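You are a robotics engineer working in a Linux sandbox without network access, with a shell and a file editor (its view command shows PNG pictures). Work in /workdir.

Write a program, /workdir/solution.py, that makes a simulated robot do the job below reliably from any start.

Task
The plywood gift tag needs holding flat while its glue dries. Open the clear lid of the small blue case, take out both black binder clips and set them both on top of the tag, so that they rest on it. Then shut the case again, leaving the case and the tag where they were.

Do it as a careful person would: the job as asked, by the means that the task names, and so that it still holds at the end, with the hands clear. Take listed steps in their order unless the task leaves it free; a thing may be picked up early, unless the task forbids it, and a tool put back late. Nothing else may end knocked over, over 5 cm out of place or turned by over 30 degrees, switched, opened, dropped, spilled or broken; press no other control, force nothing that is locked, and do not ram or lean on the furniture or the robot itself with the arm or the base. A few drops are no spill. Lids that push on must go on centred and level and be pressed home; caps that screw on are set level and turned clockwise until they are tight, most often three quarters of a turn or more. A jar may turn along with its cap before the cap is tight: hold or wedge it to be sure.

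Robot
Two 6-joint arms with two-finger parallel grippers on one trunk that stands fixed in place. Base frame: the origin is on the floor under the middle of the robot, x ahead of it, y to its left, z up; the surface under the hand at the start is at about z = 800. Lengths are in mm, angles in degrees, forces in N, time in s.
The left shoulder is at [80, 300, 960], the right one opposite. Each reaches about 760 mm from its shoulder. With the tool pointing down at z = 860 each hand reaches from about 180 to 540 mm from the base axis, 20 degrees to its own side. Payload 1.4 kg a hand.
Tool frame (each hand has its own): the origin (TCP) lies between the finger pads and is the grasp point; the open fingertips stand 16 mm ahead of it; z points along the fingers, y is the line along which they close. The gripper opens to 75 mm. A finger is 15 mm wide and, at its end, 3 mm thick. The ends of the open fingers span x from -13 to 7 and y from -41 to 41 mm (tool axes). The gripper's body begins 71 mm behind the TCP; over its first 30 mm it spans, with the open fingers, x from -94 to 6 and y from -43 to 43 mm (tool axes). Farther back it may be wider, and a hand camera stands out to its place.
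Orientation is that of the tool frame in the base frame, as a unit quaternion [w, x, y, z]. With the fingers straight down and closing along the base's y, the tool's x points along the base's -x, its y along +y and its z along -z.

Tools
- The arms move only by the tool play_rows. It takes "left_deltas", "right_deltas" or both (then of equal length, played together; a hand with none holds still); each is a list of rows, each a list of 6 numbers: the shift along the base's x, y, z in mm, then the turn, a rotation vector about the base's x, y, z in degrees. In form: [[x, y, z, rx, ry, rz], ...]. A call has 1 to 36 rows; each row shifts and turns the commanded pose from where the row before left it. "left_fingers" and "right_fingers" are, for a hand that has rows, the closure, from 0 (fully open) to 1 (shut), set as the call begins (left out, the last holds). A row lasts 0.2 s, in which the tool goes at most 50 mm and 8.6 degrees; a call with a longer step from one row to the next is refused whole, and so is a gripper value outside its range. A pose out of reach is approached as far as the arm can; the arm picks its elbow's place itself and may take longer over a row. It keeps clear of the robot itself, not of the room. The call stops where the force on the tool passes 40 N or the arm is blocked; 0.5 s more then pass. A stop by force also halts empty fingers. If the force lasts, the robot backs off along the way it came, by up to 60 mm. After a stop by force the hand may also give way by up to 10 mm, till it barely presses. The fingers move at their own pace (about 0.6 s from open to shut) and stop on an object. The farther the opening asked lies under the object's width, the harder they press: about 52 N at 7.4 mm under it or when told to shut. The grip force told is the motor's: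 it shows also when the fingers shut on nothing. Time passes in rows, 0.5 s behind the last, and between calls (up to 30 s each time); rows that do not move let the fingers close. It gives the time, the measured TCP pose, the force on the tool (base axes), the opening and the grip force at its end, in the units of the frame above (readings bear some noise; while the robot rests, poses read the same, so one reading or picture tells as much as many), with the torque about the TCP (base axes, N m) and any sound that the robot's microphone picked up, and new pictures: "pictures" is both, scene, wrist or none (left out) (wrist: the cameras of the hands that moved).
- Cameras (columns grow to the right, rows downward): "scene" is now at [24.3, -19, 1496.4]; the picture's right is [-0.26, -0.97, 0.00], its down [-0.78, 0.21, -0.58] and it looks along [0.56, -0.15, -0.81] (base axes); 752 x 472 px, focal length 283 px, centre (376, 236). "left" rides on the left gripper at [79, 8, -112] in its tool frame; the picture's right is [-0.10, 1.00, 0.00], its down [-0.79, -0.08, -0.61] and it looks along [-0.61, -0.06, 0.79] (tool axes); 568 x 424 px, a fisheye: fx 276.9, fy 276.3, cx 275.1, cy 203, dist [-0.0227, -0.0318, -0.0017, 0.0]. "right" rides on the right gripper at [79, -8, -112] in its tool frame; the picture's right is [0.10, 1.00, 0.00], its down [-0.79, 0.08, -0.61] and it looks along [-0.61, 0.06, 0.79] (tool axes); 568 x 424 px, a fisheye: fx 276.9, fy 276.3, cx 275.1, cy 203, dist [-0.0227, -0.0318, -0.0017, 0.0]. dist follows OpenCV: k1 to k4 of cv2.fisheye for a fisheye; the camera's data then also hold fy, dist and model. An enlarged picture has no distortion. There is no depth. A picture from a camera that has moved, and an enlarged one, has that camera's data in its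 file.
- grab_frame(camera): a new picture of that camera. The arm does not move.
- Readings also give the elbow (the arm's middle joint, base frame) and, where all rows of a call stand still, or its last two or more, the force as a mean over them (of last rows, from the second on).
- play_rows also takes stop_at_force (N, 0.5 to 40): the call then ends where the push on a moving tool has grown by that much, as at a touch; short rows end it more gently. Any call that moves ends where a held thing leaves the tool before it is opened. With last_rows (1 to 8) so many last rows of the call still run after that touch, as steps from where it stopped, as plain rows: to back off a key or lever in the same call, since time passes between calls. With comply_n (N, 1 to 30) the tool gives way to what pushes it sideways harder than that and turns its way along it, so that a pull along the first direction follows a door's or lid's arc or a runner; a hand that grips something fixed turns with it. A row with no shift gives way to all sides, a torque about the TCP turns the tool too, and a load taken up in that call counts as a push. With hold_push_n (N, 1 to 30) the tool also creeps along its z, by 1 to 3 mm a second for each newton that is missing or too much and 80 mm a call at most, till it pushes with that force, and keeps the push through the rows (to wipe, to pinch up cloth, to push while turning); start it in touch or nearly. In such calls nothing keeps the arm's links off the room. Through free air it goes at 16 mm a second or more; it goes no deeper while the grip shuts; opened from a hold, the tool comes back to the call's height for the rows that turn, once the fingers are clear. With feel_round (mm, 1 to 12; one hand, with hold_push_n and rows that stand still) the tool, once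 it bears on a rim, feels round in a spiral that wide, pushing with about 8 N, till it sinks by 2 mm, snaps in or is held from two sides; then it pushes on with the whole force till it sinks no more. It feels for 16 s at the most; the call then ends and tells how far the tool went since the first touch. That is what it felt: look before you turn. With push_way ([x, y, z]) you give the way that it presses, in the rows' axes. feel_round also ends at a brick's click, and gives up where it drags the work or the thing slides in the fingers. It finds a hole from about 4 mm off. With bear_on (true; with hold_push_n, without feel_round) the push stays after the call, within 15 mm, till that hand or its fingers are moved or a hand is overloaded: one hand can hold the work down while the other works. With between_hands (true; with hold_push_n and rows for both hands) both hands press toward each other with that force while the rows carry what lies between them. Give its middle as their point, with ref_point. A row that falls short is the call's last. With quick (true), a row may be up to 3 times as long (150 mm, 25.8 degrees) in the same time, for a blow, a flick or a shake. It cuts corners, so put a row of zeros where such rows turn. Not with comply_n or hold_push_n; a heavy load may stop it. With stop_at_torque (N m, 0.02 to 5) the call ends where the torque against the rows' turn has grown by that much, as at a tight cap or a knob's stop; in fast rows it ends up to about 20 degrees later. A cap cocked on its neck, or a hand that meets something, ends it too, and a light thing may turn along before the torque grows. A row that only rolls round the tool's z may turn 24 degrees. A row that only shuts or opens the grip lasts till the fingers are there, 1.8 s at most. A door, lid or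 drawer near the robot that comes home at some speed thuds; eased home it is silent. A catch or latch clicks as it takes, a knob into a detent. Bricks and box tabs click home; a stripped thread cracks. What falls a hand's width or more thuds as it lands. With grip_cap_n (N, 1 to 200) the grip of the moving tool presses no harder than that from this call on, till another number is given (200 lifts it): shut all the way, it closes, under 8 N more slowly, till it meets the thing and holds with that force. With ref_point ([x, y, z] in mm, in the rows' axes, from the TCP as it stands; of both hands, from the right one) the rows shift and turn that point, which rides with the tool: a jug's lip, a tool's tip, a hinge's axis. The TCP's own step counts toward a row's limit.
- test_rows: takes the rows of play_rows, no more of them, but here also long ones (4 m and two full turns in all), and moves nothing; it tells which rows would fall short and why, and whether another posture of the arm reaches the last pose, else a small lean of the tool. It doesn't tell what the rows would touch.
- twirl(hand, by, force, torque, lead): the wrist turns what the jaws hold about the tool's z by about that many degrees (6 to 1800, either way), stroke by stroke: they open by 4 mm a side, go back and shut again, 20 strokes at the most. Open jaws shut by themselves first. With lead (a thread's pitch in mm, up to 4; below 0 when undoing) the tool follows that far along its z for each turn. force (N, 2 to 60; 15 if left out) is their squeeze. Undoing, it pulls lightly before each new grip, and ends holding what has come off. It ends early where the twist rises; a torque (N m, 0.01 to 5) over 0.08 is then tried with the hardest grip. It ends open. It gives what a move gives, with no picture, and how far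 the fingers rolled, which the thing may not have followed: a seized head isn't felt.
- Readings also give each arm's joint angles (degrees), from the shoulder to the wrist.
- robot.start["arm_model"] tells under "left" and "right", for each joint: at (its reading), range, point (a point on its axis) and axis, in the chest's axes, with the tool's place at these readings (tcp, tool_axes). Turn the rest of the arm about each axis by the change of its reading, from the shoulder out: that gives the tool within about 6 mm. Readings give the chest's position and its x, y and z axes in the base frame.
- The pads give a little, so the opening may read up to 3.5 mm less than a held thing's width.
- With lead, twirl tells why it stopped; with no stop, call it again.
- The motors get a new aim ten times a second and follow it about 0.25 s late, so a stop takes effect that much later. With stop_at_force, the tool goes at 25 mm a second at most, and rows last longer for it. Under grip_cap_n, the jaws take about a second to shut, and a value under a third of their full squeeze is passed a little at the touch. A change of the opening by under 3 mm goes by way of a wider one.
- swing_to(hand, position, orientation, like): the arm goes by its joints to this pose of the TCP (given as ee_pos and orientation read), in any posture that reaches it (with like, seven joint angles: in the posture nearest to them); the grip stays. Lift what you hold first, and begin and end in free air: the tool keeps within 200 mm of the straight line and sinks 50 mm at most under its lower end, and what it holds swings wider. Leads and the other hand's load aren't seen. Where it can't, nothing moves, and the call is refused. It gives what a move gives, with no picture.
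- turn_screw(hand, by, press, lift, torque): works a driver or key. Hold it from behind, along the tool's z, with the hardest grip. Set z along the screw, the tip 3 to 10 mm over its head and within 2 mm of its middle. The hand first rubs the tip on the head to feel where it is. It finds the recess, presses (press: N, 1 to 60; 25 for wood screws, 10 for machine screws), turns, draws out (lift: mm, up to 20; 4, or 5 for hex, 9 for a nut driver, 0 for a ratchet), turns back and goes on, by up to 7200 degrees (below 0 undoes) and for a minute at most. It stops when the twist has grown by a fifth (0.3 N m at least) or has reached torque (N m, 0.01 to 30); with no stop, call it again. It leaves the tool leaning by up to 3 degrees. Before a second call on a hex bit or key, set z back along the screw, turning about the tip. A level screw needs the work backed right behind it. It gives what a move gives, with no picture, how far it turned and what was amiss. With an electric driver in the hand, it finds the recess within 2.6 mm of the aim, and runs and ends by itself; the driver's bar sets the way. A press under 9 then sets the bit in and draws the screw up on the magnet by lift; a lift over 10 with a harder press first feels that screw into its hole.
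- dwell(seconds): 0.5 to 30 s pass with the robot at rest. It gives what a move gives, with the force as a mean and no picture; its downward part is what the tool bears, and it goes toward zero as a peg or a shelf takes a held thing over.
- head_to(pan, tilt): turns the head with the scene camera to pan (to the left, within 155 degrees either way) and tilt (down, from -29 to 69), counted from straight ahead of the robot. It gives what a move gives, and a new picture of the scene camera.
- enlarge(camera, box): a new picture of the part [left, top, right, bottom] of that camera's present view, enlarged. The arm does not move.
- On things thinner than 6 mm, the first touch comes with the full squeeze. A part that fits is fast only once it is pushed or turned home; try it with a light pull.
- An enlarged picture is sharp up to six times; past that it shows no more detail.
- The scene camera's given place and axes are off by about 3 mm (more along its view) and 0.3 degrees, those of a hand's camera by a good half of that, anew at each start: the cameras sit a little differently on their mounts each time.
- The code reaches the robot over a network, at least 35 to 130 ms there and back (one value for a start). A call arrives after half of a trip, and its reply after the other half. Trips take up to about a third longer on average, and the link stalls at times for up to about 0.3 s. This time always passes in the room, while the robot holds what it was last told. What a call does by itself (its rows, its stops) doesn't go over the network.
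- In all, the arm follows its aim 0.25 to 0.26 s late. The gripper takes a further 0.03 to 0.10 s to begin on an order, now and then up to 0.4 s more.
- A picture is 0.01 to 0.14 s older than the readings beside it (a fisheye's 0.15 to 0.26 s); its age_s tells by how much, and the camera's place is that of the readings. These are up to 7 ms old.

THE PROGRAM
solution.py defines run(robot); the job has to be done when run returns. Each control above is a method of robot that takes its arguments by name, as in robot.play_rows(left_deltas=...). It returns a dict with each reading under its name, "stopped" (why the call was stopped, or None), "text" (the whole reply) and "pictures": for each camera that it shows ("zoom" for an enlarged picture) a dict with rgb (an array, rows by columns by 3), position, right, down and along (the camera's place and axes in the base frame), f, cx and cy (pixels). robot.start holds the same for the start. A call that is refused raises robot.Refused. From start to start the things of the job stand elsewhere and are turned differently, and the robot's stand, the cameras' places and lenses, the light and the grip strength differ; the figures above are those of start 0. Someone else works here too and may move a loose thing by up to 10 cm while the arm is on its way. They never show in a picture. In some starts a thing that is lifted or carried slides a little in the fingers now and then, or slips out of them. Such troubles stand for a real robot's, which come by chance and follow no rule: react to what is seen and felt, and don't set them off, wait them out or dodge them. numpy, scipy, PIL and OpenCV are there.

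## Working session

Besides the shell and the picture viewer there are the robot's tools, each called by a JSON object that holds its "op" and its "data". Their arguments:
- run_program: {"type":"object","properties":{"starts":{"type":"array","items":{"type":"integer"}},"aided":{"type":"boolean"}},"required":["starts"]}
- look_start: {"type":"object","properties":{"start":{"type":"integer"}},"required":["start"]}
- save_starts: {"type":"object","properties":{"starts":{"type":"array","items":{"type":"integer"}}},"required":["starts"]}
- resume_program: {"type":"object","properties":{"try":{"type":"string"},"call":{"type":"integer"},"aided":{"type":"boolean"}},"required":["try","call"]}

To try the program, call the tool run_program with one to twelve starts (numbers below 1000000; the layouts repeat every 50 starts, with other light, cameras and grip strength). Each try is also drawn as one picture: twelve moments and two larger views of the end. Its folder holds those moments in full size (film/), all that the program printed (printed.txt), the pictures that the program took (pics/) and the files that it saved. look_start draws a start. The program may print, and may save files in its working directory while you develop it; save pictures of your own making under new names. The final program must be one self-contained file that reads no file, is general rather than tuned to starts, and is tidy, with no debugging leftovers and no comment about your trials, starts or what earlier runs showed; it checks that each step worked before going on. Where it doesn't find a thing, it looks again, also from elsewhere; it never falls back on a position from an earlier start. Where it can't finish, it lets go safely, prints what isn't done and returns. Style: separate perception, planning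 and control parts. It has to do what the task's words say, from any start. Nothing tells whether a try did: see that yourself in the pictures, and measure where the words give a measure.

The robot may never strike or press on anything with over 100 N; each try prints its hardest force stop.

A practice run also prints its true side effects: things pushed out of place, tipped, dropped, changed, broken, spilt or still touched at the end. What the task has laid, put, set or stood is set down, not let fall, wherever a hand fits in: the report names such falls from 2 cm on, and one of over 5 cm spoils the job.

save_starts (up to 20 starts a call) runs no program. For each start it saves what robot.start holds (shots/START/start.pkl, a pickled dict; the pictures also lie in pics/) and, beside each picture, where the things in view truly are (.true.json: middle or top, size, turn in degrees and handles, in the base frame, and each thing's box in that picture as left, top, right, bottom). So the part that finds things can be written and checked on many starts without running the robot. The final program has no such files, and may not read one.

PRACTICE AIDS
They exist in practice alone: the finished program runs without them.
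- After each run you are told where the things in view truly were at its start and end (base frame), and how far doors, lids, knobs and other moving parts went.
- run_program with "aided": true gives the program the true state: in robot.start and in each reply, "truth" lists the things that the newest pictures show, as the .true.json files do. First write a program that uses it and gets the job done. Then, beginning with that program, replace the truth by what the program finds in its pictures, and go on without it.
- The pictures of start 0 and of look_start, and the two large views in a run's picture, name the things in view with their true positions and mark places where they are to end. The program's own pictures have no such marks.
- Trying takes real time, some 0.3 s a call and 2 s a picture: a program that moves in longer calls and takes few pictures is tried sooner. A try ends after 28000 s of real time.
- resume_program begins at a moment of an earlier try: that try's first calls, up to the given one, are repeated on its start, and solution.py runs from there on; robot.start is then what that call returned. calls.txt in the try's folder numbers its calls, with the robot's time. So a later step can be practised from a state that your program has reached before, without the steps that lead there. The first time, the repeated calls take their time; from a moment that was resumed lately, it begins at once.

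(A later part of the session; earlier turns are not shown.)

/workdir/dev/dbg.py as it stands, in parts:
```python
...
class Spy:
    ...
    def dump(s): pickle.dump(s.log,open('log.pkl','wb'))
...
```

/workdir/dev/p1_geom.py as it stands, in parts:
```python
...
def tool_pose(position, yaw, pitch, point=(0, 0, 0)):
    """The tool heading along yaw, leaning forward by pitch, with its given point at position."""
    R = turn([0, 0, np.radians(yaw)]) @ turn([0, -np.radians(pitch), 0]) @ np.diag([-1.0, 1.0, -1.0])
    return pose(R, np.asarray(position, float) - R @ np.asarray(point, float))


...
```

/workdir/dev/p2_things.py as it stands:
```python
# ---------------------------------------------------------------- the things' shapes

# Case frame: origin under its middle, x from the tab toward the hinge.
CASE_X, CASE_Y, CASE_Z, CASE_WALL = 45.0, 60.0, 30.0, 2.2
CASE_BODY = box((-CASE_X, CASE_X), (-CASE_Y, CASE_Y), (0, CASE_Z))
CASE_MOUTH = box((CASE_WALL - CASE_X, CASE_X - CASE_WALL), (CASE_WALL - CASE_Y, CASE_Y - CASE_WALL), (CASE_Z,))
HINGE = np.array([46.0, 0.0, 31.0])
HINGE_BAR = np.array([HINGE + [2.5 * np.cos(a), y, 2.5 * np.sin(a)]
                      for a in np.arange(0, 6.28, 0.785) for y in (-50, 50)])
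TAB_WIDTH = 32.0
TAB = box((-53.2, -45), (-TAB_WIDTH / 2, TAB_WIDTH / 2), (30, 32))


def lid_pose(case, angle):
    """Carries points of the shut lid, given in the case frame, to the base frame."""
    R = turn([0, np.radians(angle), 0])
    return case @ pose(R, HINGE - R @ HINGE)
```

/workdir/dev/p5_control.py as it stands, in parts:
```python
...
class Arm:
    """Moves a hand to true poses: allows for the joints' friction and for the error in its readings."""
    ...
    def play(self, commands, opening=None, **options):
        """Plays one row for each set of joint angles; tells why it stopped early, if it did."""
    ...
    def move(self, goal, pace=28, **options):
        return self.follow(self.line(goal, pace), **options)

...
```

```bash
cd /workdir; cat dev/p5_control.py dev/dbg.py dev/e3.py; cat mm.py
```

```text
# ---------------------------------------------------------------- control: one arm

FULL_OPENING = 75.0


class Arm:
    """Moves a hand to true poses: allows for the joints' friction and for the error in its readings."""

    LAG = np.radians([0.2, 0.7, 0.35, 0.3, 0.35, 0.3])
    LEVER = np.array([500, 500, 400, 240, 200, 60.0])

    def __init__(self, robot, hand):
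        self.robot, self.hand = robot, hand
        self.chain = Chain(robot.start, hand)
        self.joints = self.chain.rest
        self.read(robot.start)
        self.command, self.way = self.joints, np.zeros(6)
        self.lag, self.droop = self.LAG.copy(), np.zeros(6)
        self.mount = None
        self.sightings, self.fault, self.leftover = [], np.zeros(9), (np.eye(3), np.zeros(3))

    def read(self, reply):
        w, x, y, z = reply[f"{self.hand}_orientation"]
        self.reading = pose(Rotation.from_quat([x, y, z, w]).as_matrix(), reply[f"{self.hand}_ee_pos"])
        told = np.radians(np.array(reply[f"{self.hand}_joint angles"])[self.chain.used])
        solved = self.chain.solve(self.reading, told)
        self.joints = told if solved is None else solved
        self.opening = reply[f"{self.hand}_grip_width"]
        self.force = np.array(reply[f"{self.hand}_force"])

    # The true pose is that of the arm with an offset in each joint and a shift of the whole.

    def modelled(self, joints, fault):
        return shifted(self.chain.forward(joints + fault[:6]), fault[6:])

    def true_pose(self):
        T = self.modelled(self.joints, self.fault)
        return pose(self.leftover[0] @ T[:3, :3], T[:3, 3] + self.leftover[1])

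    def joints_for(self, goal, near=None):
        """The joint readings at which the tool truly stands at the goal, or None."""
        T = pose(self.leftover[0].T @ goal[:3, :3], goal[:3, 3] - self.leftover[1] - self.fault[6:])
        joints = self.chain.solve(T, (self.joints if near is None else near) + self.fault[:6])
        return None if joints is None or self.chain.room(joints - self.fault[:6]) < 2 else joints - self.fault[:6]

    def learn(self, seen):
        """Takes in where the tool was truly seen to stand."""
        self.sightings.append((self.joints, seen))

        def misses(fault):
            pairs = [(self.modelled(joints, fault), T) for joints, T in self.sightings[-12:]]
            return np.r_[np.ravel([np.r_[T[:3, 3] - M[:3, 3], 200 * turn_between(M, T)] for M, T in pairs]),
                         fault[:6] / np.radians([0.7, 0.7, 1, 3, 3, 3]), fault[6:] / 15]

        self.fault = least_squares(misses, self.fault, loss="soft_l1", x_scale=[0.01] * 6 + [3] * 3).x
        model = self.modelled(self.joints, self.fault)
        self.leftover = (turn(turn_between(model, seen)), seen[:3, 3] - model[:3, 3])

    def play(self, commands, opening=None, **options):
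        """Plays one row for each set of joint angles; tells why it stopped early, if it did."""
        poses = [self.chain.forward(self.command)]
        for joints in commands:
            A, B = poses[-1], self.chain.forward(joints)
            parts = 1 + int(max(np.linalg.norm(B[:3, 3] - A[:3, 3]) / 48, np.linalg.norm(turn_between(A, B)) / 0.145))
            poses += [blend(A, B, (k + 1) / parts) for k in range(parts)]
        rows = [np.r_[B[:3, 3] - A[:3, 3], np.degrees(turn_between(A, B))].tolist() for A, B in zip(poses, poses[1:])]
        if opening is not None:
            options[f"{self.hand}_fingers"] = float(np.clip(1 - opening / FULL_OPENING, 0, 1))
        for first in range(0, len(rows), 36):
            reply = self.robot.play_rows(**{f"{self.hand}_deltas": rows[first:first + 36]}, **options)
            self.read(reply)
            if reply["stopped"]:
                self.command, self.way, self.droop = self.joints, np.zeros(6), np.zeros(6)
                return reply["stopped"]
        self.command = commands[-1]
        return None

    def follow(self, path, **options):
        """Goes through true poses, one a row, with each joint's command ahead by what its friction holds back."""
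        start = joints = mark = self.joints
        way, commands = self.way, []
        for goal in path:
            joints = self.joints_for(goal, joints)
            if joints is None:
                raise Trouble(f"the {self.hand} hand cannot reach {goal[:3, 3].round()}")
            moved = np.abs(joints - mark) * self.LEVER > 0.25
            way, mark = np.where(moved, np.sign(joints - mark), way), np.where(moved, joints, mark)
            commands.append(joints + self.droop + self.lag * way)
        self.way = way
        stopped = self.play(commands, **options)
        if not stopped:
            surprise = np.clip(joints - self.joints, -self.LAG, self.LAG) * (np.abs(self.joints - start) > 0.01)
            self.droop = self.droop + 0.35 * surprise
            self.lag = np.clip(self.lag + 0.2 * surprise * way, 0.5 * self.LAG, 1.7 * self.LAG)
        return stopped

    def line(self, goal, pace):
        """Poses on the straight way to the goal, at most pace mm apart, easing off at the end."""
        start = self.true_pose()
        length = max(np.linalg.norm(goal[:3, 3] - start[:3, 3]), 220 * np.linalg.norm(turn_between(start, goal)))
        left, step, path = 0.0, min(pace, 1.5), []
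        while not path or left < length:
            path.append(blend(start, goal, 1 - left / max(length, 1e-6)))
            left, step = left + step, min(pace, 2.2 * step)
        return path[::-1]

    def move(self, goal, pace=28, **options):
        return self.follow(self.line(goal, pace), **options)

    def settle(self, goal, tolerance=0.6, tries=5):
        """Closes what is left of the way, with joints that need not reverse if it can; tells how far off it ends."""
        for _ in range(tries):
            miss = goal[:3, 3] - self.true_pose()[:3, 3]
            if np.linalg.norm(miss) < tolerance:
                break
            tool, points, axes = self.chain.links(self.joints)
            way = np.where(self.way == 0, 1, self.way)
            J = np.cross(axes, tool[:3, 3] - points).T * way
            costs = np.diag([35.0] * 6 + [100.0] * 6)
            onward, back = nnls(np.vstack([np.hstack([J, -J]), costs]), np.r_[miss, np.zeros(12)])[0].reshape(2, 6)
            reverse = back * self.LEVER > 0.5
            command = self.command + way * (onward - reverse * (back + 1.7 * self.lag))
            command = self.joints + self.droop + np.clip(command - self.joints - self.droop, -0.035, 0.035)
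            self.way = np.where(reverse, -way, way)
            if self.play([self.command + share * (command - self.command) for share in (0.5, 0.85, 1)]):
                break
        return np.linalg.norm(goal[:3, 3] - self.true_pose()[:3, 3])

    def grip(self, opening, cap=200, rows=4):
        self.play([self.command] * rows, opening, grip_cap_n=cap)
        return self.opening


import pickle,time as _time
def say(*a):
    with open('say.txt','a') as f: print(*[np.round(x,1) if isinstance(x,(np.ndarray,float)) else x for x in a],file=f)
class Spy:
    def __init__(s,robot):
        s.r=robot; s.start=robot.start; s.Refused=robot.Refused; s.log=[('start',{},robot.start)]
    def __getattr__(s,n):
        def f(**k):
            r=getattr(s.r,n)(**k); s.log.append((n,k,r))
            if r.get('stopped'): say('  #%d STOP'%(len(s.log)-1),r['stopped'])
            for l in r['text'].split('\n'):
                if 'sound' in l or 'heard' in l: say('  #%d'%(len(s.log)-1),l)
            return r
        return f
    def dump(s): pickle.dump(s.log,open('log.pkl','wb'))
np.set_printoptions(precision=1,suppress=True,linewidth=200)
class Eyes:
    def __init__(s,robot):
        s.robot=robot; s.advance=0.; s.scene=View(robot.head_to(pan=0,tilt=56)['pictures']['scene'])
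    def zoom(s,points):
        px=s.scene.project(points); h,w=s.scene.rgb.shape[:2]
        lo=np.maximum(px.min(0),0); hi=np.minimum(px.max(0),[w,h])
        s.pic=s.robot.enlarge(camera='scene',box=[int(lo[0]),int(lo[1]),int(hi[0]),int(hi[1])])['pictures']['zoom']
        return View(s.pic,s.advance)
    def survey(s):
        s.map=TableMap([s.zoom(box(xs,ys,(TABLE,))) for xs in ((270,490),(480,700)) for ys in ((-380,-10),(-10,350))])
    def calib(s,arm):
        v=View(s.robot.enlarge(camera=arm.hand,box=[175,125,380,215])['pictures']['zoom'])
        arm.mount=camera_mount(v,arm.reading,arm.opening); say('mount',arm.hand,arm.mount[:3,3])
    def locate(s,arm):
        v=View(s.robot.grab_frame(camera=arm.hand)['pictures'][arm.hand])
        P=arm.true_pose(); T,n=s.map.locate(v,P@arm.mount); T=T@inverse(arm.mount)
        say('locate',arm.hand,'n',n,'at',T[:3,3],'vs pred',T[:3,3]-P[:3,3],np.degrees(turn_between(P,T)))
        if n>40: arm.learn(T)
    def truth(s):
        r=s.robot.grab_frame(camera='scene')
        say('  truth #%d'%len(s.robot.log),[(t['name'][-4:],t['centre'],t.get('now',t.get('yaw')),t.get('tilt')) for t in r.get('truth',[]) if 'clip' in t['name'] or 'tag' in t['name']])
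def go(arm,T,pace=28,**k):
    arm.move(T,pace,**k); e0=arm.true_pose()[:3,3]-T[:3,3]; n=len(arm.robot.log); arm.settle(T); say('go',T[:3,3],'err',e0,'->',arm.true_pose()[:3,3]-T[:3,3],len(arm.robot.log)-n,'F',arm.force)
def job(robot):
    E=Eyes(robot); L=Arm(robot,'left'); R=Arm(robot,'right')
    E.calib(L);E.calib(R)
    g=spot_cases(E.scene)[0]
    around=lambda c: apply(c,box((-70,70),(-90,90),(0,32)))
    c,E.advance=fit_case(E.zoom(around(g)),g,True); say('case',c[:3,3],yaw_of(c),E.advance)
    E.survey()
    yaw=yaw_of(c); P=(0,0,12.5); tab=np.array([-53.5,0,31])
    go(L,tool_pose(apply(c,tab+[-40,110,70]),yaw,10,P)); E.locate(L)
    go(L,tool_pose(apply(c,tab+[0,0,60]),yaw,35,P),opening=46); E.locate(L)
    go(L,tool_pose(apply(c,tab+[-6,0,18]),yaw,25,P)); E.locate(L)
    go(L,tool_pose(apply(c,tab+[-3,0,0]),yaw,25,P),6); E.locate(L)
    go(L,tool_pose(apply(c,tab),yaw,25,P),6); 
    say('grip',L.grip(0,3,8),robot.log[-1][2]['left_grip_force'])
    robot.enlarge(camera='left',box=[200,110,350,230]); E.truth()
    def at(a): return tool_pose(apply(lid_pose(c,a),tab),yaw,25+25*max(0,a-60)/60,P)
    for a0,a1,n in ((0,10,6),(10,40,12),(40,70,12),(70,95,12),(95,117,12)):
        L.follow([at(a) for a in np.linspace(a0,a1,n+1)[1:]]); say('arc',a1,L.true_pose()[:3,3]-at(a1)[:3,3],L.force,L.opening,robot.log[-1][2]['left_grip_force']); E.truth()
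        robot.enlarge(camera='left',box=[200,110,350,230]); E.locate(L)
    L.grip(46); E.truth()
    T=L.true_pose(); go(L,shifted(T,[-10,0,30])); go(L,tool_pose((380,280,960),0,20)); E.truth()
    E.zoom(apply(c,box((-70,120),(-90,90),(0,130))))
def run(robot):
    r=Spy(robot)
    try: job(r)
    finally: r.dump()
import sys,cv2,numpy as np
# usage: mm.py out cols height files...
out,cols,H=sys.argv[1],int(sys.argv[2]),int(sys.argv[3])
ims=[cv2.imread(f) for f in sys.argv[4:]]
ims=[cv2.resize(i,(int(i.shape[1]*H/i.shape[0]),H),interpolation=cv2.INTER_AREA if i.shape[0]>H else cv2.INTER_CUBIC) for i in ims]
for i,f in zip(ims,sys.argv[4:]): cv2.putText(i,'/'.join(f.split('/')[-3:]).replace('pics/','')[-34:],(3,14),0,0.45,(0,255,255),1)
rows=[np.hstack(ims[i:i+cols]) for i in range(0,len(ims),cols)]
W=max(r.shape[1] for r in rows)
cv2.imwrite(out,np.vstack([np.pad(r,((0,0),(0,W-r.shape[1]),(0,0))) for r in rows]))
```

View /workdir/start0/pics/000_scene.png

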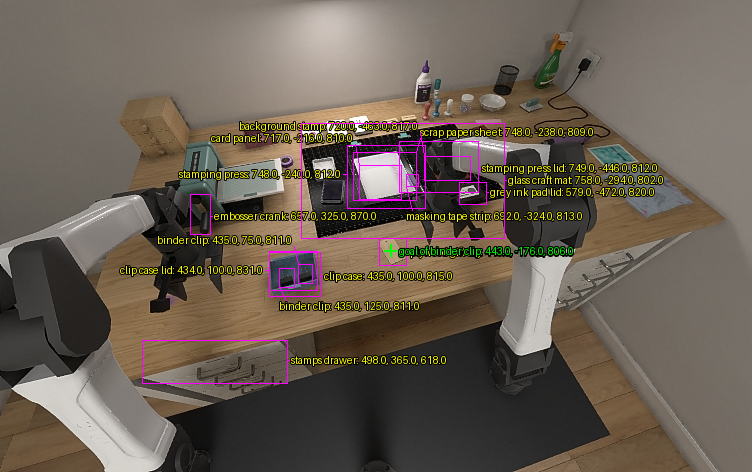

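```bash
cd /workdir; ls runs/008_start1 runs/008_start1/pics runs/008_start1/film; cat runs/008_start1/say.txt; cat shots/1/pics/*scene*.true.json | head -c 3000
```

```text
runs/008_start1:
calls.txt
film
film.png
log.pkl
pics
printed.txt
say.txt
solution.py

runs/008_start1/film:
00_0s.png
01_6s.png
02_17s.png
03_22s.png
04_33s.png
05_39s.png
06_45s.png
07_53s.png
08_59s.png
09_64s.png
10_76s.png
11_76s.png

runs/008_start1/pics:
000_left.json
000_left.png
000_right.json
000_right.png
000_scene.json
000_scene.png
001_scene.json
001_scene.png
002_zoom.json
002_zoom.png
003_zoom.json
003_zoom.png
004_zoom.json
004_zoom.png
005_zoom.json
005_zoom.png
006_zoom.json
006_zoom.png
007_zoom.json
007_zoom.png
008_zoom.json
008_zoom.png
012_left.json
012_left.png
020_left.json
020_left.png
027_left.json
027_left.png
036_left.json
036_left.png
044_zoom.json
044_zoom.png
045_scene.json
045_scene.png
047_scene.json
047_scene.png
048_zoom.json
048_zoom.png
049_left.json
049_left.png
051_scene.json
051_scene.png
052_zoom.json
052_zoom.png
053_left.json
053_left.png
055_scene.json
055_scene.png
056_zoom.json
056_zoom.png
057_left.json
057_left.png
059_scene.json
059_scene.png
060_zoom.json
060_zoom.png
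061_left.json
061_left.png
063_scene.json
063_scene.png
064_zoom.json
064_zoom.png
065_left.json
065_left.png
067_scene.json
067_scene.png
083_scene.json
083_scene.png
084_zoom.json
084_zoom.png
mount left [  77.4    7.9 -111.7]
mount right [  79.1   -7.5 -113.5]
case [533.1 104.9 800. ] 0.2 9.6
go [436.9 214.5 913.3] err [ 0.7  0.1 -2.4] -> [-0.4 -0.1 -0.3] 1 F [ 0.2  0.7 -1.6]
locate left n 205.3 at [433.  219.2 915.3] vs pred [-3.5  4.8  2.3] [ 0.6 -1.7 -1.4]
go [472.4 104.6 901.2] err [-3.1  1.2 -3.7] -> [-0.3  0.2  0.2] 5 F [-1.7  1.6  0. ]
locate left n 170.8 at [471.3 104.8 899.6] vs pred [-0.7  0.  -1.8] [ 0.3  0.2 -0.2]
go [468.3 104.6 860.3] err [-0.4  1.1 -0.4] -> [-0.3 -0.2  0. ] 4 F [-4.2  2.4  0.8]
locate left n 240.5 at [468.4 103.9 860.8] vs pred [ 0.4 -0.5  0.4] [ 0.  -0.1  0.1]
go [471.3 104.6 842.3] err [1.5 0.5 1.3] -> [0.1 0.1 1.3] 5 F [ 4.1 -1.7  0. ]
locate left n 250.2 at [471.8 105.9 843.1] vs pred [ 0.4  1.2 -0.5] [-0.   0.1  0.2]
go [474.3 104.6 842.3] err [0.6 0.  1.7] -> [ 0.1 -0.  -0.5] 3 F [-0.1  0.6 -1.4]
grip 31.8 4.0
  truth #39 [(' lid', [534.0, 99.0, 831.0], 0.1, None), ('clip', [535.0, 124.0, 811.0], -84.0, 0), (' tag', [460.0, -156.0, 801.0], -79.0, 0), ('clip', [535.0, 74.0, 811.0], -85.0, 0), ('case', [535.0, 99.0, 815.0], -89.0, 0)]
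arc 10 [-1.   1.  -1.3] [ 5.1 -2.2 -2.7] 31.8 4.1
  truth #41 [(' lid', [533.0, 99.0, 839.0], 9.7, None), ('clip', [534.0, 124.0, 811.0], -85.0, 0), (' tag', [460.0, -156.0, 801.0], -79.0, 0), ('clip', [534.0, 74.0, 811.0], -85.0, 0), ('case', [534.0, 99.0, 815.0], -90.0, 0)]
locate left n 226.7 at [473.7 103.8 858.3] vs pred [-1.2 -1.8 -0.1] [-0.1 -0.  -0.3]
arc 40 [-1.9  0.2 -3.3] [-8.6  4.  -3.2] 31.8 4.1
  truth #45 [(' lid', [545.0, 100.0, 862.0], 39.6, None), ('clip', [535.0, 125.0, 811.0], -85.0, 0), (' tag', [460.0, -156.0, 801.0], -79.0, 0), ('clip', [535.0, 75.0, 811.0], -85.0, 0), ('case', [535.0, 100.0, 815.0], -90.0, 0)]
locate left n 174.0 at [495.9 104.4 903.6] vs pred [ 0.2 -0.5  0.6] [-0. -0.  0.]
arc 70 [-3.3  1.2 -2.9] [-3.6  0.9 -2.6] 31.8 3.7
  truth #49 [(' lid', [567.0, 101.0, 876.0], 67.1, None), ('clip', [539.0, 126.0, 811.0], -85.0, 1), (' tag', [460.0, -156.0, 801.0], -79.0, 0), ('clip', [539.0, 76.0, 811.0], -85.0, 1), ('case', [539.0, 101.0, 815.0], -90.0, 1)]
locate left n 126.9 at [535.4 106.  931.8] vs pred [-0.3 -0.  -0.8] [-0.1  0.1 -0.2]
arc 95 [-1.8 -0.1  0.7] [ 5.1 -2.5  1.4] 31.8 3.8
  truth #53 [(' lid', [601.0, 100.0, 883.0], 81.8, None), ('clip', [562.0, 125.0, 813.0], -84.0, 3), (' tag', [460.0, -156.0, 801.0], -79.0, 0), ('clip', [563.0, 75.0, 813.0], -85.0, 3), ('case', [564.0, 100.0, 817.0], -90.0, 3)]
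locate left n 89.2 at [577.8 105.6 940. ] vs pred [-0.2  0.6 -0.4] [ 0.1  0.1 -0.2]
arc 117 [ 3.4 -2.8  4.4] [-4.2  0.6  0.9] 31.8 4.2
  truth #57 [(' lid', [642.0, 97.0, 878.0], 79.8, None), ('clip', [601.0, 122.0, 811.0], -84.0, 0), (' tag', [460.0, -156.0, 801.0], -79.0, 0), ('clip', [601.0, 72.0, 811.0], -85.0, 0), ('case', [603.0, 97.0, 815.0], -90.0, 0)]
locate left n 40.9 at [618.2 103.2 932.8] vs pred [-0.1  0.9  0.5] [-0.  -0.4  0.1]
  truth #61 [(' lid', [642.0, 97.0, 878.0], 79.7, None), ('clip', [601.0, 122.0, 811.0], -84.0, 0), (' tag', [460.0, -156.0, 801.0], -79.0, 0), ('clip', [601.0, 72.0, 811.0], -85.0, 0), ('case', [603.0, 97.0, 815.0], -90.0, 0)]
go [608.2 103.2 962.8] err [ 0.7 -2.5  1.1] -> [0.1 1.6 2.4] 5 F [-1.   0.5 -1.8]
go [380. 280. 960.] err [ 0.8 -1.4  1.4] -> [-1.2  0.1  0.2] 5 F [ 2.7 -0.8  0.6]
  truth #74 [(' lid', [642.0, 97.0, 878.0], 79.8, None), ('clip', [601.0, 122.0, 811.0], -84.0, 0), (' tag', [460.0, -156.0, 801.0], -79.0, 0), ('clip', [601.0, 72.0, 811.0], -85.0, 0), ('case', [603.0, 97.0, 815.0], -90.0, 0)]
{"time_s": 0.0, "things": [{"name": "clip case lid", "centre": [534.0, 100.0, 831.0], "handles": [[484.0, 100.0, 831.0]], "moves": "turns", "axis": [0.0, 1.0, 0.0], "pivot": [581.0, 100.0, 831.0], "now": -0.0, "shut_open": [0.0, 120.0], "box": [264, 223, 322, 265]}, {"name": "binder clip", "centre": [535.0, 125.0, 811.0], "size": [32.0, 53.0, 17.0], "yaw": -85.0, "tilt": 0, "foot_top_z": [802.0, 819.0], "box": [275, 241, 292, 261]}, {"name": "plywood gift tag", "centre": [460.0, -156.0, 801.0], "size": [84.0, 48.0, 3.0], "yaw": -79.0, "tilt": 0, "foot_top_z": [800.0, 803.0], "box": [396, 252, 439, 280]}, {"name": "binder clip", "centre": [535.0, 75.0, 811.0], "size": [32.0, 53.0, 17.0], "yaw": -85.0, "tilt": 0, "foot_top_z":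 [802.0, 819.0], "box": [299, 239, 315, 259]}, {"name": "clip case", "centre": [535.0, 100.0, 815.0], "size": [120.0, 90.0, 30.0], "yaw": -90.0, "tilt": 0, "foot_top_z": [800.0, 830.0], "box": [264, 224, 324, 271]}, {"name": "grey ink pad lid", "centre": [679.0, -472.0, 820.0], "size": [75.0, 105.0, 13.0], "yaw": 2.0, "tilt": 0, "foot_top_z": [813.0, 826.0], "box": [502, 178, 549, 186]}, {"name": "grey ink pad", "centre": [679.0, -472.0, 814.0], "size": [74.0, 104.0, 18.0], "yaw": 2.0, "tilt": 0, "foot_top_z": [805.0, 823.0]}, {"name": "stamps drawer", "centre": [598.0, 365.0, 618.0], "handles": [[381.0, 365.0, 632.0]], "moves": "slides", "axis": [-1.0, 0.0, 0.0], "now": 0.0, "shut_open": [0.0, 340.0], "box": [98, 326, 275, 366]}, {"name": "embosser crank", "centre": [757.0, 325.0, 870.0], "handles": [[740.0, 325.0, 854.0]], "moves": "turns", "axis": [1.0, 0.0, 0.0], "pivot": [900.0, 325.0, 912.0], "now": 0.0, "shut_open": [0.0, 360.0], "box": [182, 140, 203, 190]}, {"name": "masking tape strip", "centre": [792.0, -324.0, 813.0], "size": [24.0, 49.0, 6.0], "yaw": -90.0, "tilt": 0, "foot_top_z": [810.0, 816.0], "box": [447, 146, 461, 160]}, {"name": "inks drawer", "centre": [598.0, 365.0, 514.0], "handles": [[381.0, 365.0, 528.0]], "moves": "slides", "axis": [-1.0, 0.0, 0.0], "now": 0.0, "shut_open": [0.0, 340.0], "box": [123, 340, 283, 380]}, {"name": "card panel", "centre": [817.0, -216.0, 810.0], "corners": [[889.0, -269.0, 810.0], [887.0, -160.0, 810.0], [746.0, -163.0, 810.0], [748.0, -272.0, 810.0]], "top_z": 810.0, "own_corners": [[746.0, -163.0, 810.0], [748.0, -272.0, 810.0], [889.0, -269.0, 810.0], [887.0, -160.0, 810.0]], "lies_open": 1.0, "box": [388, 133, 439, 171]}]}
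```

```bash
cd /workdir/dev; cat t12.py; cat kin.py; python3 t12.py 2>&1 | head -70
```

```text
for f in ('p1_geom','p2_things','p3_percept'): exec(open(f+'.py').read())
import pickle,sys
from kin import reading,joints
np.set_printoptions(precision=2,suppress=True,linewidth=200)
L=pickle.load(open(sys.argv[1],'rb')); h='left'
C=Chain(L[0][2],h); cmd=reading(L[0][2],h); qp=C.solve(cmd); cp=qp
for i,(n,k,r) in enumerate(L):
    if n!='play_rows' or h+'_deltas' not in k: continue
    for row in k[h+'_deltas']: cmd=pose(turn(np.radians(row[3:]))@cmd[:3,:3],cmd[:3,3]+row[:3])
    q=joints(r,h); q2=C.solve(reading(r,h),q); c=C.solve(cmd,q)
    print('%2d %2d'%(i,len(k[h+'_deltas'])),' | '.join('%+5.2f %+5.2f %+5.2f'%(np.clip(a,-9,9),np.clip(d,-9,9),b) for a,d,b in zip(np.degrees(c-cp),np.degrees(q-qp),np.degrees(c-q))),' noise',np.abs(np.degrees(q2-q)).max().round(2)); qp=q;cp=c
import numpy as np
from scipy.spatial.transform import Rotation as Rot
JOINTS=[0,1,3,4,5,6]
def pose(R,p):
    T=np.eye(4);T[:3,:3]=R;T[:3,3]=p;return T
def rodr(v):
    a=np.linalg.norm(v)
    if a<1e-12: return np.eye(3)
    x,y,z=np.asarray(v)/a
    K=np.array([[0,-z,y],[z,0,-x],[-y,x,0]])
    return np.eye(3)+np.sin(a)*K+(1-np.cos(a))*K@K
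def rlog(R): return Rot.from_matrix(R).as_rotvec()
def reading(r,h):
    w,x,y,z=r[h+'_orientation']
    return pose(Rot.from_quat([x,y,z,w]).as_matrix(),r[h+'_ee_pos'])
def joints(r,h): return np.radians(np.array(r[h+'_joint angles'])[JOINTS])
class Chain:
    def __init__(s,start,h):
        m=start['arm_model'][h]
        A=np.array(start['chest axes']).T; o=np.array(start['chest position'])
        s.q0=np.radians(np.array(m['at'])[JOINTS]); s.lim=np.radians(np.array(m['range'])[JOINTS])
        s.pt=np.array(m['point'])[JOINTS]@A.T+o
        ax=np.array(m['axis'])[JOINTS]@A.T; s.ax=ax/np.linalg.norm(ax,axis=1,keepdims=True)
        s.T0=pose(Rot.from_matrix(A@np.array(m['tool_axes']).T).as_matrix(),A@np.array(m['tcp'])+o)
    def fk(s,q,jac=False):
        R=np.eye(3);t=np.zeros(3);P=[];W=[]
        for i in range(6):
            P.append(R@s.pt[i]+t);W.append(R@s.ax[i])
            Ri=rodr(s.ax[i]*(q[i]-s.q0[i]))
            t=t+R@(s.pt[i]-Ri@s.pt[i]);R=R@Ri
        T=pose(R,t)@s.T0
        if not jac: return T
        P=np.array(P);W=np.array(W)
        return T,np.vstack([np.cross(W,T[:3,3]-P).T,W.T]),P
    def ik(s,T,q=None):
        q=s.q0.copy() if q is None else q.copy()
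        w=np.array([1,1,1,200,200,200.])
        for it in range(40):
            C,J,_=s.fk(q,True)
            e=np.r_[T[:3,3]-C[:3,3],rlog(T[:3,:3]@C[:3,:3].T)]*w
            if np.linalg.norm(e)<0.05: return q
            J=J*w[:,None]
            d=np.linalg.solve(J.T@J+25*np.eye(6),J.T@e)
            q=q+d*min(1,0.4/np.abs(d).max())
        return None
    def margin(s,q): return np.degrees(np.minimum(q-s.lim[:,0],s.lim[:,1]-q))
def tool(p,yaw=0,pitch=0,roll=0):
    # yaw about z, pitch forward, roll about the heading
    R=rodr([0,0,np.radians(yaw)])@rodr([np.radians(roll),0,0])@rodr([0,-np.radians(pitch),0])@np.diag([-1.,1,-1])
    return pose(R,p)
Traceback (most recent call last):
  File "/workdir/dev/t12.py", line 5, in <module>
    L=pickle.load(open(sys.argv[1],'rb')); h='left'
                       ~~~~~~~~^^^
IndexError: list index out of range
```

```bash
cd /workdir/dev; python3 t12.py ../runs/008_start1/log.pkl 2>&1 | head -48; head -c 1500 e4.py
```

```text
 9  7 +9.00 +9.00 +0.30 | +0.69 +0.29 +0.40 | -7.86 -7.39 -0.47 | -2.66 -2.71 +0.04 | +2.28 +1.77 +0.51 | +9.00 +9.00 +0.25  noise 0.05
10  3 +0.04 +0.20 +0.13 | -1.51 -0.20 -0.91 | -0.04 -0.20 -0.31 | +0.63 +0.50 +0.17 | +0.00 +0.30 +0.21 | -0.00 +0.00 +0.24  noise 0.07
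12  8 +9.00 +9.00 +0.21 | +0.50 -0.90 +0.49 | +9.00 +9.00 +0.06 | -9.00 -9.00 -0.57 | +9.00 +9.00 +0.63 | +9.00 +9.00 +0.38  noise 0.12
13  3 -0.00 +0.10 +0.11 | -1.37 -0.10 -0.79 | -0.71 -0.70 +0.06 | -0.51 -0.80 -0.28 | +0.12 +0.40 +0.35 | +0.01 +0.20 +0.18  noise 0.12
14  3 -0.00 +0.10 +0.01 | -0.00 -0.20 -0.59 | +0.90 +0.90 +0.06 | +0.83 +0.10 +0.45 | +0.16 +0.50 +0.01 | -0.00 +0.10 +0.08  noise 0.16
15  3 +0.00 +0.00 +0.01 | -0.12 +0.00 -0.71 | -0.66 -0.30 -0.30 | +0.00 +0.40 +0.05 | +0.04 +0.00 +0.05 | +0.07 +0.00 +0.16  noise 0.08
16  3 +0.00 +0.00 +0.01 | +1.23 +0.00 +0.53 | -0.21 +0.00 -0.50 | -0.00 -0.10 +0.15 | +0.04 +0.00 +0.09 | +0.03 +0.00 +0.19  noise 0.08
17  3 -0.00 +0.00 +0.01 | +0.08 +0.10 +0.50 | -0.13 -0.10 -0.54 | -0.00 +0.00 +0.15 | +0.08 +0.00 +0.16 | -0.00 +0.00 +0.19  noise 0.08
19  5 -2.13 -2.00 -0.11 | +8.66 +8.30 +0.86 | -6.94 -6.70 -0.77 | +7.30 +7.00 +0.45 | -6.20 -5.80 -0.24 | +0.91 +0.90 +0.21  noise 0.06
20  3 +0.00 +0.00 -0.11 | +0.03 +0.20 +0.70 | -0.13 -0.50 -0.40 | -0.00 +0.30 +0.15 | -0.13 -0.10 -0.26 | +0.04 +0.00 +0.25  noise 0.07
21  3 +0.00 +0.00 -0.11 | +0.07 +0.10 +0.66 | -0.00 +0.00 -0.40 | +0.10 -0.10 +0.35 | -0.10 +0.00 -0.37 | +0.02 +0.00 +0.27  noise 0.15
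22  3 -0.00 -0.10 -0.01 | +0.06 +0.20 +0.52 | -0.00 -0.20 -0.21 | +0.09 +0.50 -0.06 | -0.00 -0.20 -0.17 | -0.00 +0.00 +0.26  noise 0.12
23  3 -0.00 +0.10 -0.11 | -0.00 +0.00 +0.52 | -0.15 -0.30 -0.06 | +0.00 +0.20 -0.26 | -0.02 +0.00 -0.19 | +0.01 +0.00 +0.27  noise 0.18
25  5 -0.17 -0.30 +0.02 | +1.84 +1.90 +0.46 | +2.13 +1.30 +0.77 | -3.94 -3.40 -0.80 | +0.95 +0.30 +0.46 | -1.00 -0.30 -0.43  noise 0.2
26  3 +0.46 +0.30 +0.18 | +0.05 -0.10 +0.61 | +0.17 +0.80 +0.14 | -0.00 -0.70 -0.10 | +0.00 +0.00 +0.46 | -0.00 -0.30 -0.13  noise 0.09
27  3 +0.00 +0.00 +0.18 | -1.39 +0.00 -0.77 | -0.00 +0.00 +0.14 | +0.00 +0.10 -0.20 | +0.16 +0.40 +0.22 | -0.08 +0.00 -0.20  noise 0.14
28  3 +0.02 +0.10 +0.09 | -0.20 -0.10 -0.87 | +0.00 +0.20 -0.06 | -0.10 -0.30 -0.01 | -0.00 +0.00 +0.22 | -0.00 -0.20 -0.00  noise 0.11
29  3 -0.00 +0.00 +0.09 | -0.17 -0.20 -0.84 | +0.00 +0.00 -0.06 | -0.03 -0.20 +0.16 | +0.02 +0.00 +0.24 | -0.00 +0.00 -0.01  noise 0.1
30  3 +0.00 -0.10 +0.19 | -0.03 -0.30 -0.57 | +0.15 +0.20 -0.11 | +0.00 +0.00 +0.16 | +0.02 +0.00 +0.26 | -0.02 +0.00 -0.02  noise 0.11
32  2 -0.48 -0.30 +0.01 | +2.11 +0.70 +0.85 | -1.84 -1.40 -0.55 | +1.02 +0.80 +0.39 | -1.05 -0.90 +0.11 | -0.12 -0.20 +0.06  noise 0.2
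33  3 -0.00 +0.00 +0.01 | +0.20 +0.00 +1.05 | +0.00 +0.10 -0.65 | +0.00 -0.10 +0.49 | -0.05 +0.00 +0.06 | -0.00 +0.00 +0.06  noise 0.1
34  3 -0.00 +0.10 -0.09 | +0.11 +0.70 +0.47 | +0.00 -0.50 -0.15 | -0.00 +0.70 -0.21 | -0.05 +0.10 -0.08 | -0.00 +0.00 +0.06  noise 0.13
35  3 -0.07 -0.10 -0.06 | -1.39 -0.10 -0.82 | -0.30 -0.30 -0.15 | +0.19 +0.10 -0.12 | -0.00 -0.10 +0.02 | -0.03 +0.00 +0.03  noise 0.07
36  8 +0.00 +0.00 -0.06 | +0.00 +0.00 -0.82 | +0.00 +0.00 -0.15 | +0.00 +0.00 -0.12 | +0.00 +0.00 +0.02 | +0.00 +0.00 +0.03  noise 0.05
39  6 -0.02 +0.00 -0.07 | -1.30 -1.30 -0.82 | -2.24 -1.90 -0.49 | +3.40 +3.20 +0.08 | +0.93 +0.40 +0.55 | +0.52 +0.40 +0.16  noise 0.05
43 12 -1.46 -1.40 -0.14 | +3.82 +2.80 +0.20 | -9.00 -9.00 -0.25 | +9.00 +9.00 -0.38 | -1.11 -0.50 -0.06 | -1.68 -1.00 -0.53  noise 0.24
47 12 -1.55 -1.50 -0.19 | +4.29 +5.50 -1.01 | -9.00 -9.00 +0.22 | +4.42 +5.30 -1.26 | +1.63 +0.90 +0.67 | -2.27 -2.70 -0.10  noise 0.1
51 12 -0.53 -0.40 -0.32 | -0.39 -0.50 -0.90 | +3.28 +3.10 +0.40 | -9.00 -9.00 -1.31 | +3.52 +3.80 +0.39 | -2.57 -2.20 -0.47  noise 0.13
55 12 -0.42 -0.40 -0.33 | +2.33 +1.20 +0.23 | +6.10 +5.20 +1.30 | -9.00 -9.00 -0.54 | +2.43 +2.60 +0.22 | -2.86 -3.10 -0.22  noise 0.16
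59  4 +0.00 +0.00 -0.33 | +0.00 +0.00 +0.23 | +0.00 +0.00 +1.30 | +0.00 +0.00 -0.54 | +0.00 +0.00 +0.22 | +0.00 +0.00 -0.22  noise 0.14
61  5 +1.09 +0.70 +0.06 | -4.30 -3.10 -0.97 | -3.26 -1.50 -0.47 | +5.31 +4.20 +0.57 | +0.47 +0.40 +0.30 | +0.83 +0.40 +0.20  noise 0.09
62  3 -0.43 -0.10 -0.27 | -0.00 +0.00 -0.97 | -0.00 -0.60 +0.13 | +0.36 +1.00 -0.06 | +0.28 +0.40 +0.18 | +0.00 +0.00 +0.20  noise 0.25
63  3 +0.00 -0.10 -0.17 | +1.45 +0.00 +0.48 | +0.98 +0.60 +0.52 | +0.00 +0.00 -0.06 | +0.00 +0.10 +0.08 | +0.08 +0.30 -0.02  noise 0.16
64  3 +0.38 +0.20 +0.01 | +0.10 +0.40 +0.18 | -1.10 -0.70 +0.12 | -0.99 -0.60 -0.45 | -0.00 +0.00 +0.08 | +0.19 +0.10 +0.07  noise 0.06
65  3 +0.00 +0.10 -0.09 | -1.31 -0.10 -1.03 | +1.12 +0.20 +1.04 | +1.07 +0.70 -0.08 | +0.34 +0.40 +0.02 | -0.00 +0.00 +0.07  noise 0.21
66  3 -0.38 -0.30 -0.17 | -0.00 +0.00 -1.03 | -0.96 -0.80 +0.87 | -0.00 +0.80 -0.88 | +0.04 +0.00 +0.06 | +0.05 +0.30 -0.18  noise 0.19
67 14 -9.00 -9.00 -0.56 | -9.00 -9.00 -0.63 | +9.00 +9.00 +0.45 | +9.00 +9.00 +0.53 | -9.00 -9.00 -0.45 | -9.00 -9.00 -0.65  noise 0.06
68  3 -0.22 -0.50 -0.28 | -0.00 -0.10 -0.53 | +0.23 +0.40 +0.28 | -0.00 +0.30 +0.23 | +0.00 -0.10 -0.34 | -0.03 -0.40 -0.27  noise 0.06
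69  3 +0.45 +0.20 -0.03 | +1.22 +0.60 +0.09 | -1.04 -0.60 -0.17 | -1.12 -0.90 +0.01 | -0.29 -0.40 -0.24 | -0.00 -0.10 -0.17  noise 0.06
70  3 -0.48 -0.10 -0.42 | -1.36 -0.70 -0.57 | +1.19 +0.70 +0.32 | +1.36 +0.90 +0.47 | -0.00 +0.10 -0.34 | -0.19 +0.00 -0.36  noise 0.1
71  3 -0.00 -0.10 -0.32 | +1.24 +0.50 +0.17 | -1.09 -0.50 -0.27 | -1.19 -0.30 -0.41 | -0.03 -0.20 -0.17 | -0.00 +0.00 -0.36  noise 0.04
72  3 -0.01 +0.00 -0.33 | -1.13 -0.20 -0.76 | +0.95 +0.10 +0.58 | +0.98 +0.40 +0.16 | +0.00 +0.00 -0.17 | -0.02 +0.00 -0.39  noise 0.05
def job(robot):
    L=Arm(robot,'left')
    L.move(tool_pose((470,100,900),0,25))
    q0=L.joints.copy()
    def pr(tag): say(tag,' '.join('%+.2f/%+.2f'%(a,b) for a,b in zip(np.degrees(L.command-q0),np.degrees(L.joints-q0))))
    for sg in (1,-1):
        for k in range(9):
            L.play([L.command+sg*np.radians(0.2)]*2); pr('step')
    for sg in (1,-1):
        for sp in (0.1,0.1,0.25,0.25,0.5,0.5,1,1):
            L.play([L.command+sg*np.radians(sp)*(k+1) for k in range(int(max(3,2/sp)))]); say('ramp',sg*sp,np.degrees(L.command-L.joints).round(2).tolist())
            if sp==0.5: robot.dwell(seconds=2); 
    # dither
    for amp in (1.0,1.0,1.4,1.4):
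        t=L.joints+np.radians(0.3)
        L.play([t+np.radians(amp)*a for a in (1,-0.9,0.8,-0.65,0.5,-0.35,0.2,0)]); say('dither',amp,np.degrees(t-L.joints).round(2).tolist())
def run(robot):
    r=Spy(robot)
    try: job(r)
    finally: r.dump()
```

```bash
cd /workdir/dev; cat > e5.py <<'EOF'
def job(robot):
    L=Arm(robot,'left'); rng=np.random.default_rng(1)
    for P,pitch in (((430,100,900),25),((560,100,930),40)):
        L.move(tool_pose(P,0,pitch)); c0=L.command.copy()
        for k in range(110):
            kind=k%11
            if kind<6: d=np.zeros(6); d[kind]=rng.choice([-1,1])*rng.uniform(0.3,2.0)
            elif kind<9: d=rng.normal(0,0.7,6)
            elif kind==9: d=np.zeros(6); d[5]=0.05
            else: d=np.zeros(6)
            d=np.radians(d); d=np.where(np.abs(L.command+d-c0)>np.radians(2.5),-d,d)
            n=rng.choice([1,2,4]); c=L.command
            L.play([c+d*(i+1)/n for i in range(n)])
def run(robot):
    r=Spy(robot)
    try: job(r)
    finally: r.dump()
EOF
cat p1_geom.py p2_things.py p3_percept.py p5_control.py dbg.py e5.py > ../solution.py
```

```text
(no output)
```

{"op": "run_program", "data": {"starts": [0], "aided": true}}

```text
start 0: the program ran to its end; ended at 241 s after 222 calls; force stops 0; side effects: none; picture: runs/009_start0/film.png
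truly, at the start (base frame, mm): clip case lid middle [434.0, 100.0, 831.0], turned to -0.0 degrees (shut 0.0, open 120.0); binder clip middle [435.0, 125.0, 811.0], turned -85.0 degrees; plywood gift tag middle [443.0, -176.0, 801.0], turned -169.0 degrees; binder clip middle [435.0, 75.0, 811.0], turned -85.0 degrees; clip case middle [435.0, 100.0, 815.0], turned -90.0 degrees; grey ink pad lid middle [579.0, -472.0, 820.0], turned 2.0 degrees; grey ink pad middle [579.0, -472.0, 814.0], turned 2.0 degrees; embosser crank middle [657.0, 325.0, 870.0], turned to 0.0 degrees (shut 0.0, open 360.0); stamps drawer middle [498.0, 365.0, 618.0], slid to 0.0 (shut 0.0, open 340.0); masking tape strip middle [692.0, -324.0, 813.0], turned -90.0 degrees; card panel middle [717.0, -216.0, 810.0], its own corners [[646.0, -163.0, 810.0], [648.0, -272.0, 810.0], [789.0, -269.0, 810.0], [787.0, -160.0, 810.0]], 100% lying open; scrap paper sheet middle [748.0, -238.0, 809.0], its own corners [[639.0, -156.0, 809.0], [640.0, -321.0, 809.0], [857.0, -320.0, 809.0], [856.0, -154.0, 809.0]], 100% lying open; stamping press middle [748.0, -240.0, 812.0], turned -90.0 degrees; background stamp middle [720.0, -463.0, 817.0], turned -89.0 degrees; glass craft mat middle [758.0, -294.0, 802.0], turned -90.0 degrees; stamping press lid middle [749.0, -446.0, 812.0], turned to 181.0 degrees (shut 0.0, open 181.0)
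truly, at the end (base frame, mm): clip case lid middle [434.0, 100.0, 831.0], turned to -0.0 degrees (shut 0.0, open 120.0); binder clip middle [435.0, 125.0, 811.0], turned -85.0 degrees; plywood gift tag middle [443.0, -176.0, 801.0], turned -169.0 degrees; binder clip middle [435.0, 75.0, 811.0], turned -85.0 degrees; clip case middle [435.0, 100.0, 815.0], turned -90.0 degrees; lilac ink pad middle [709.0, -54.0, 814.0], turned -105.0 degrees; grey ink pad lid middle [579.0, -472.0, 820.0], turned 2.0 degrees; grey ink pad middle [579.0, -472.0, 814.0], turned 2.0 degrees; embosser crank middle [657.0, 325.0, 870.0], turned to 0.0 degrees (shut 0.0, open 360.0); embossing folder leaf middle [800.0, 199.0, 852.0], turned to -0.0 degrees (shut 0.0, open 112.0); embosser platform middle [800.0, 199.0, 846.0], slid to 0.0 (shut 0.0, open 252.0); masking tape strip middle [692.0, -324.0, 813.0], turned -90.0 degrees; lilac ink pad lid middle [828.0, -45.0, 811.0], turned -91.0 degrees; card panel middle [717.0, -216.0, 810.0], its own corners [[646.0, -163.0, 810.0], [648.0, -272.0, 810.0], [789.0, -269.0, 810.0], [787.0, -160.0, 810.0]], 100% lying open; scrap paper sheet middle [748.0, -238.0, 809.0], its own corners [[639.0, -156.0, 809.0], [640.0, -321.0, 809.0], [857.0, -320.0, 809.0], [856.0, -154.0, 809.0]], 100% lying open; stamping press middle [748.0, -240.0, 812.0], turned -90.0 degrees
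truly, parts that move: clip case lid turns from 0 (shut) to 120 (open) degrees: -0 at the start, -0 to -0 on the way, -0 at the end; embosser crank turns from 0 (shut) to 360 (open) degrees: 0 at the start, 0 to 0 on the way, 0 at the end; stamps drawer slides from 0 (shut) to 340 (open) mm: 0 at the start, 0 to 0 on the way, 0 at the end; stamping press lid turns from 0 (shut) to 181 (open) degrees: 181 at the start, 181 to 181 on the way, 181 at the end; embossing folder leaf turns from 0 (shut) to 112 (open) degrees: -0 at the start, -0 to -0 on the way, -0 at the end; embosser platform slides from 0 (shut) to 252 (open) mm: 0 at the start, 0 to 0 on the way, 0 at the end
```

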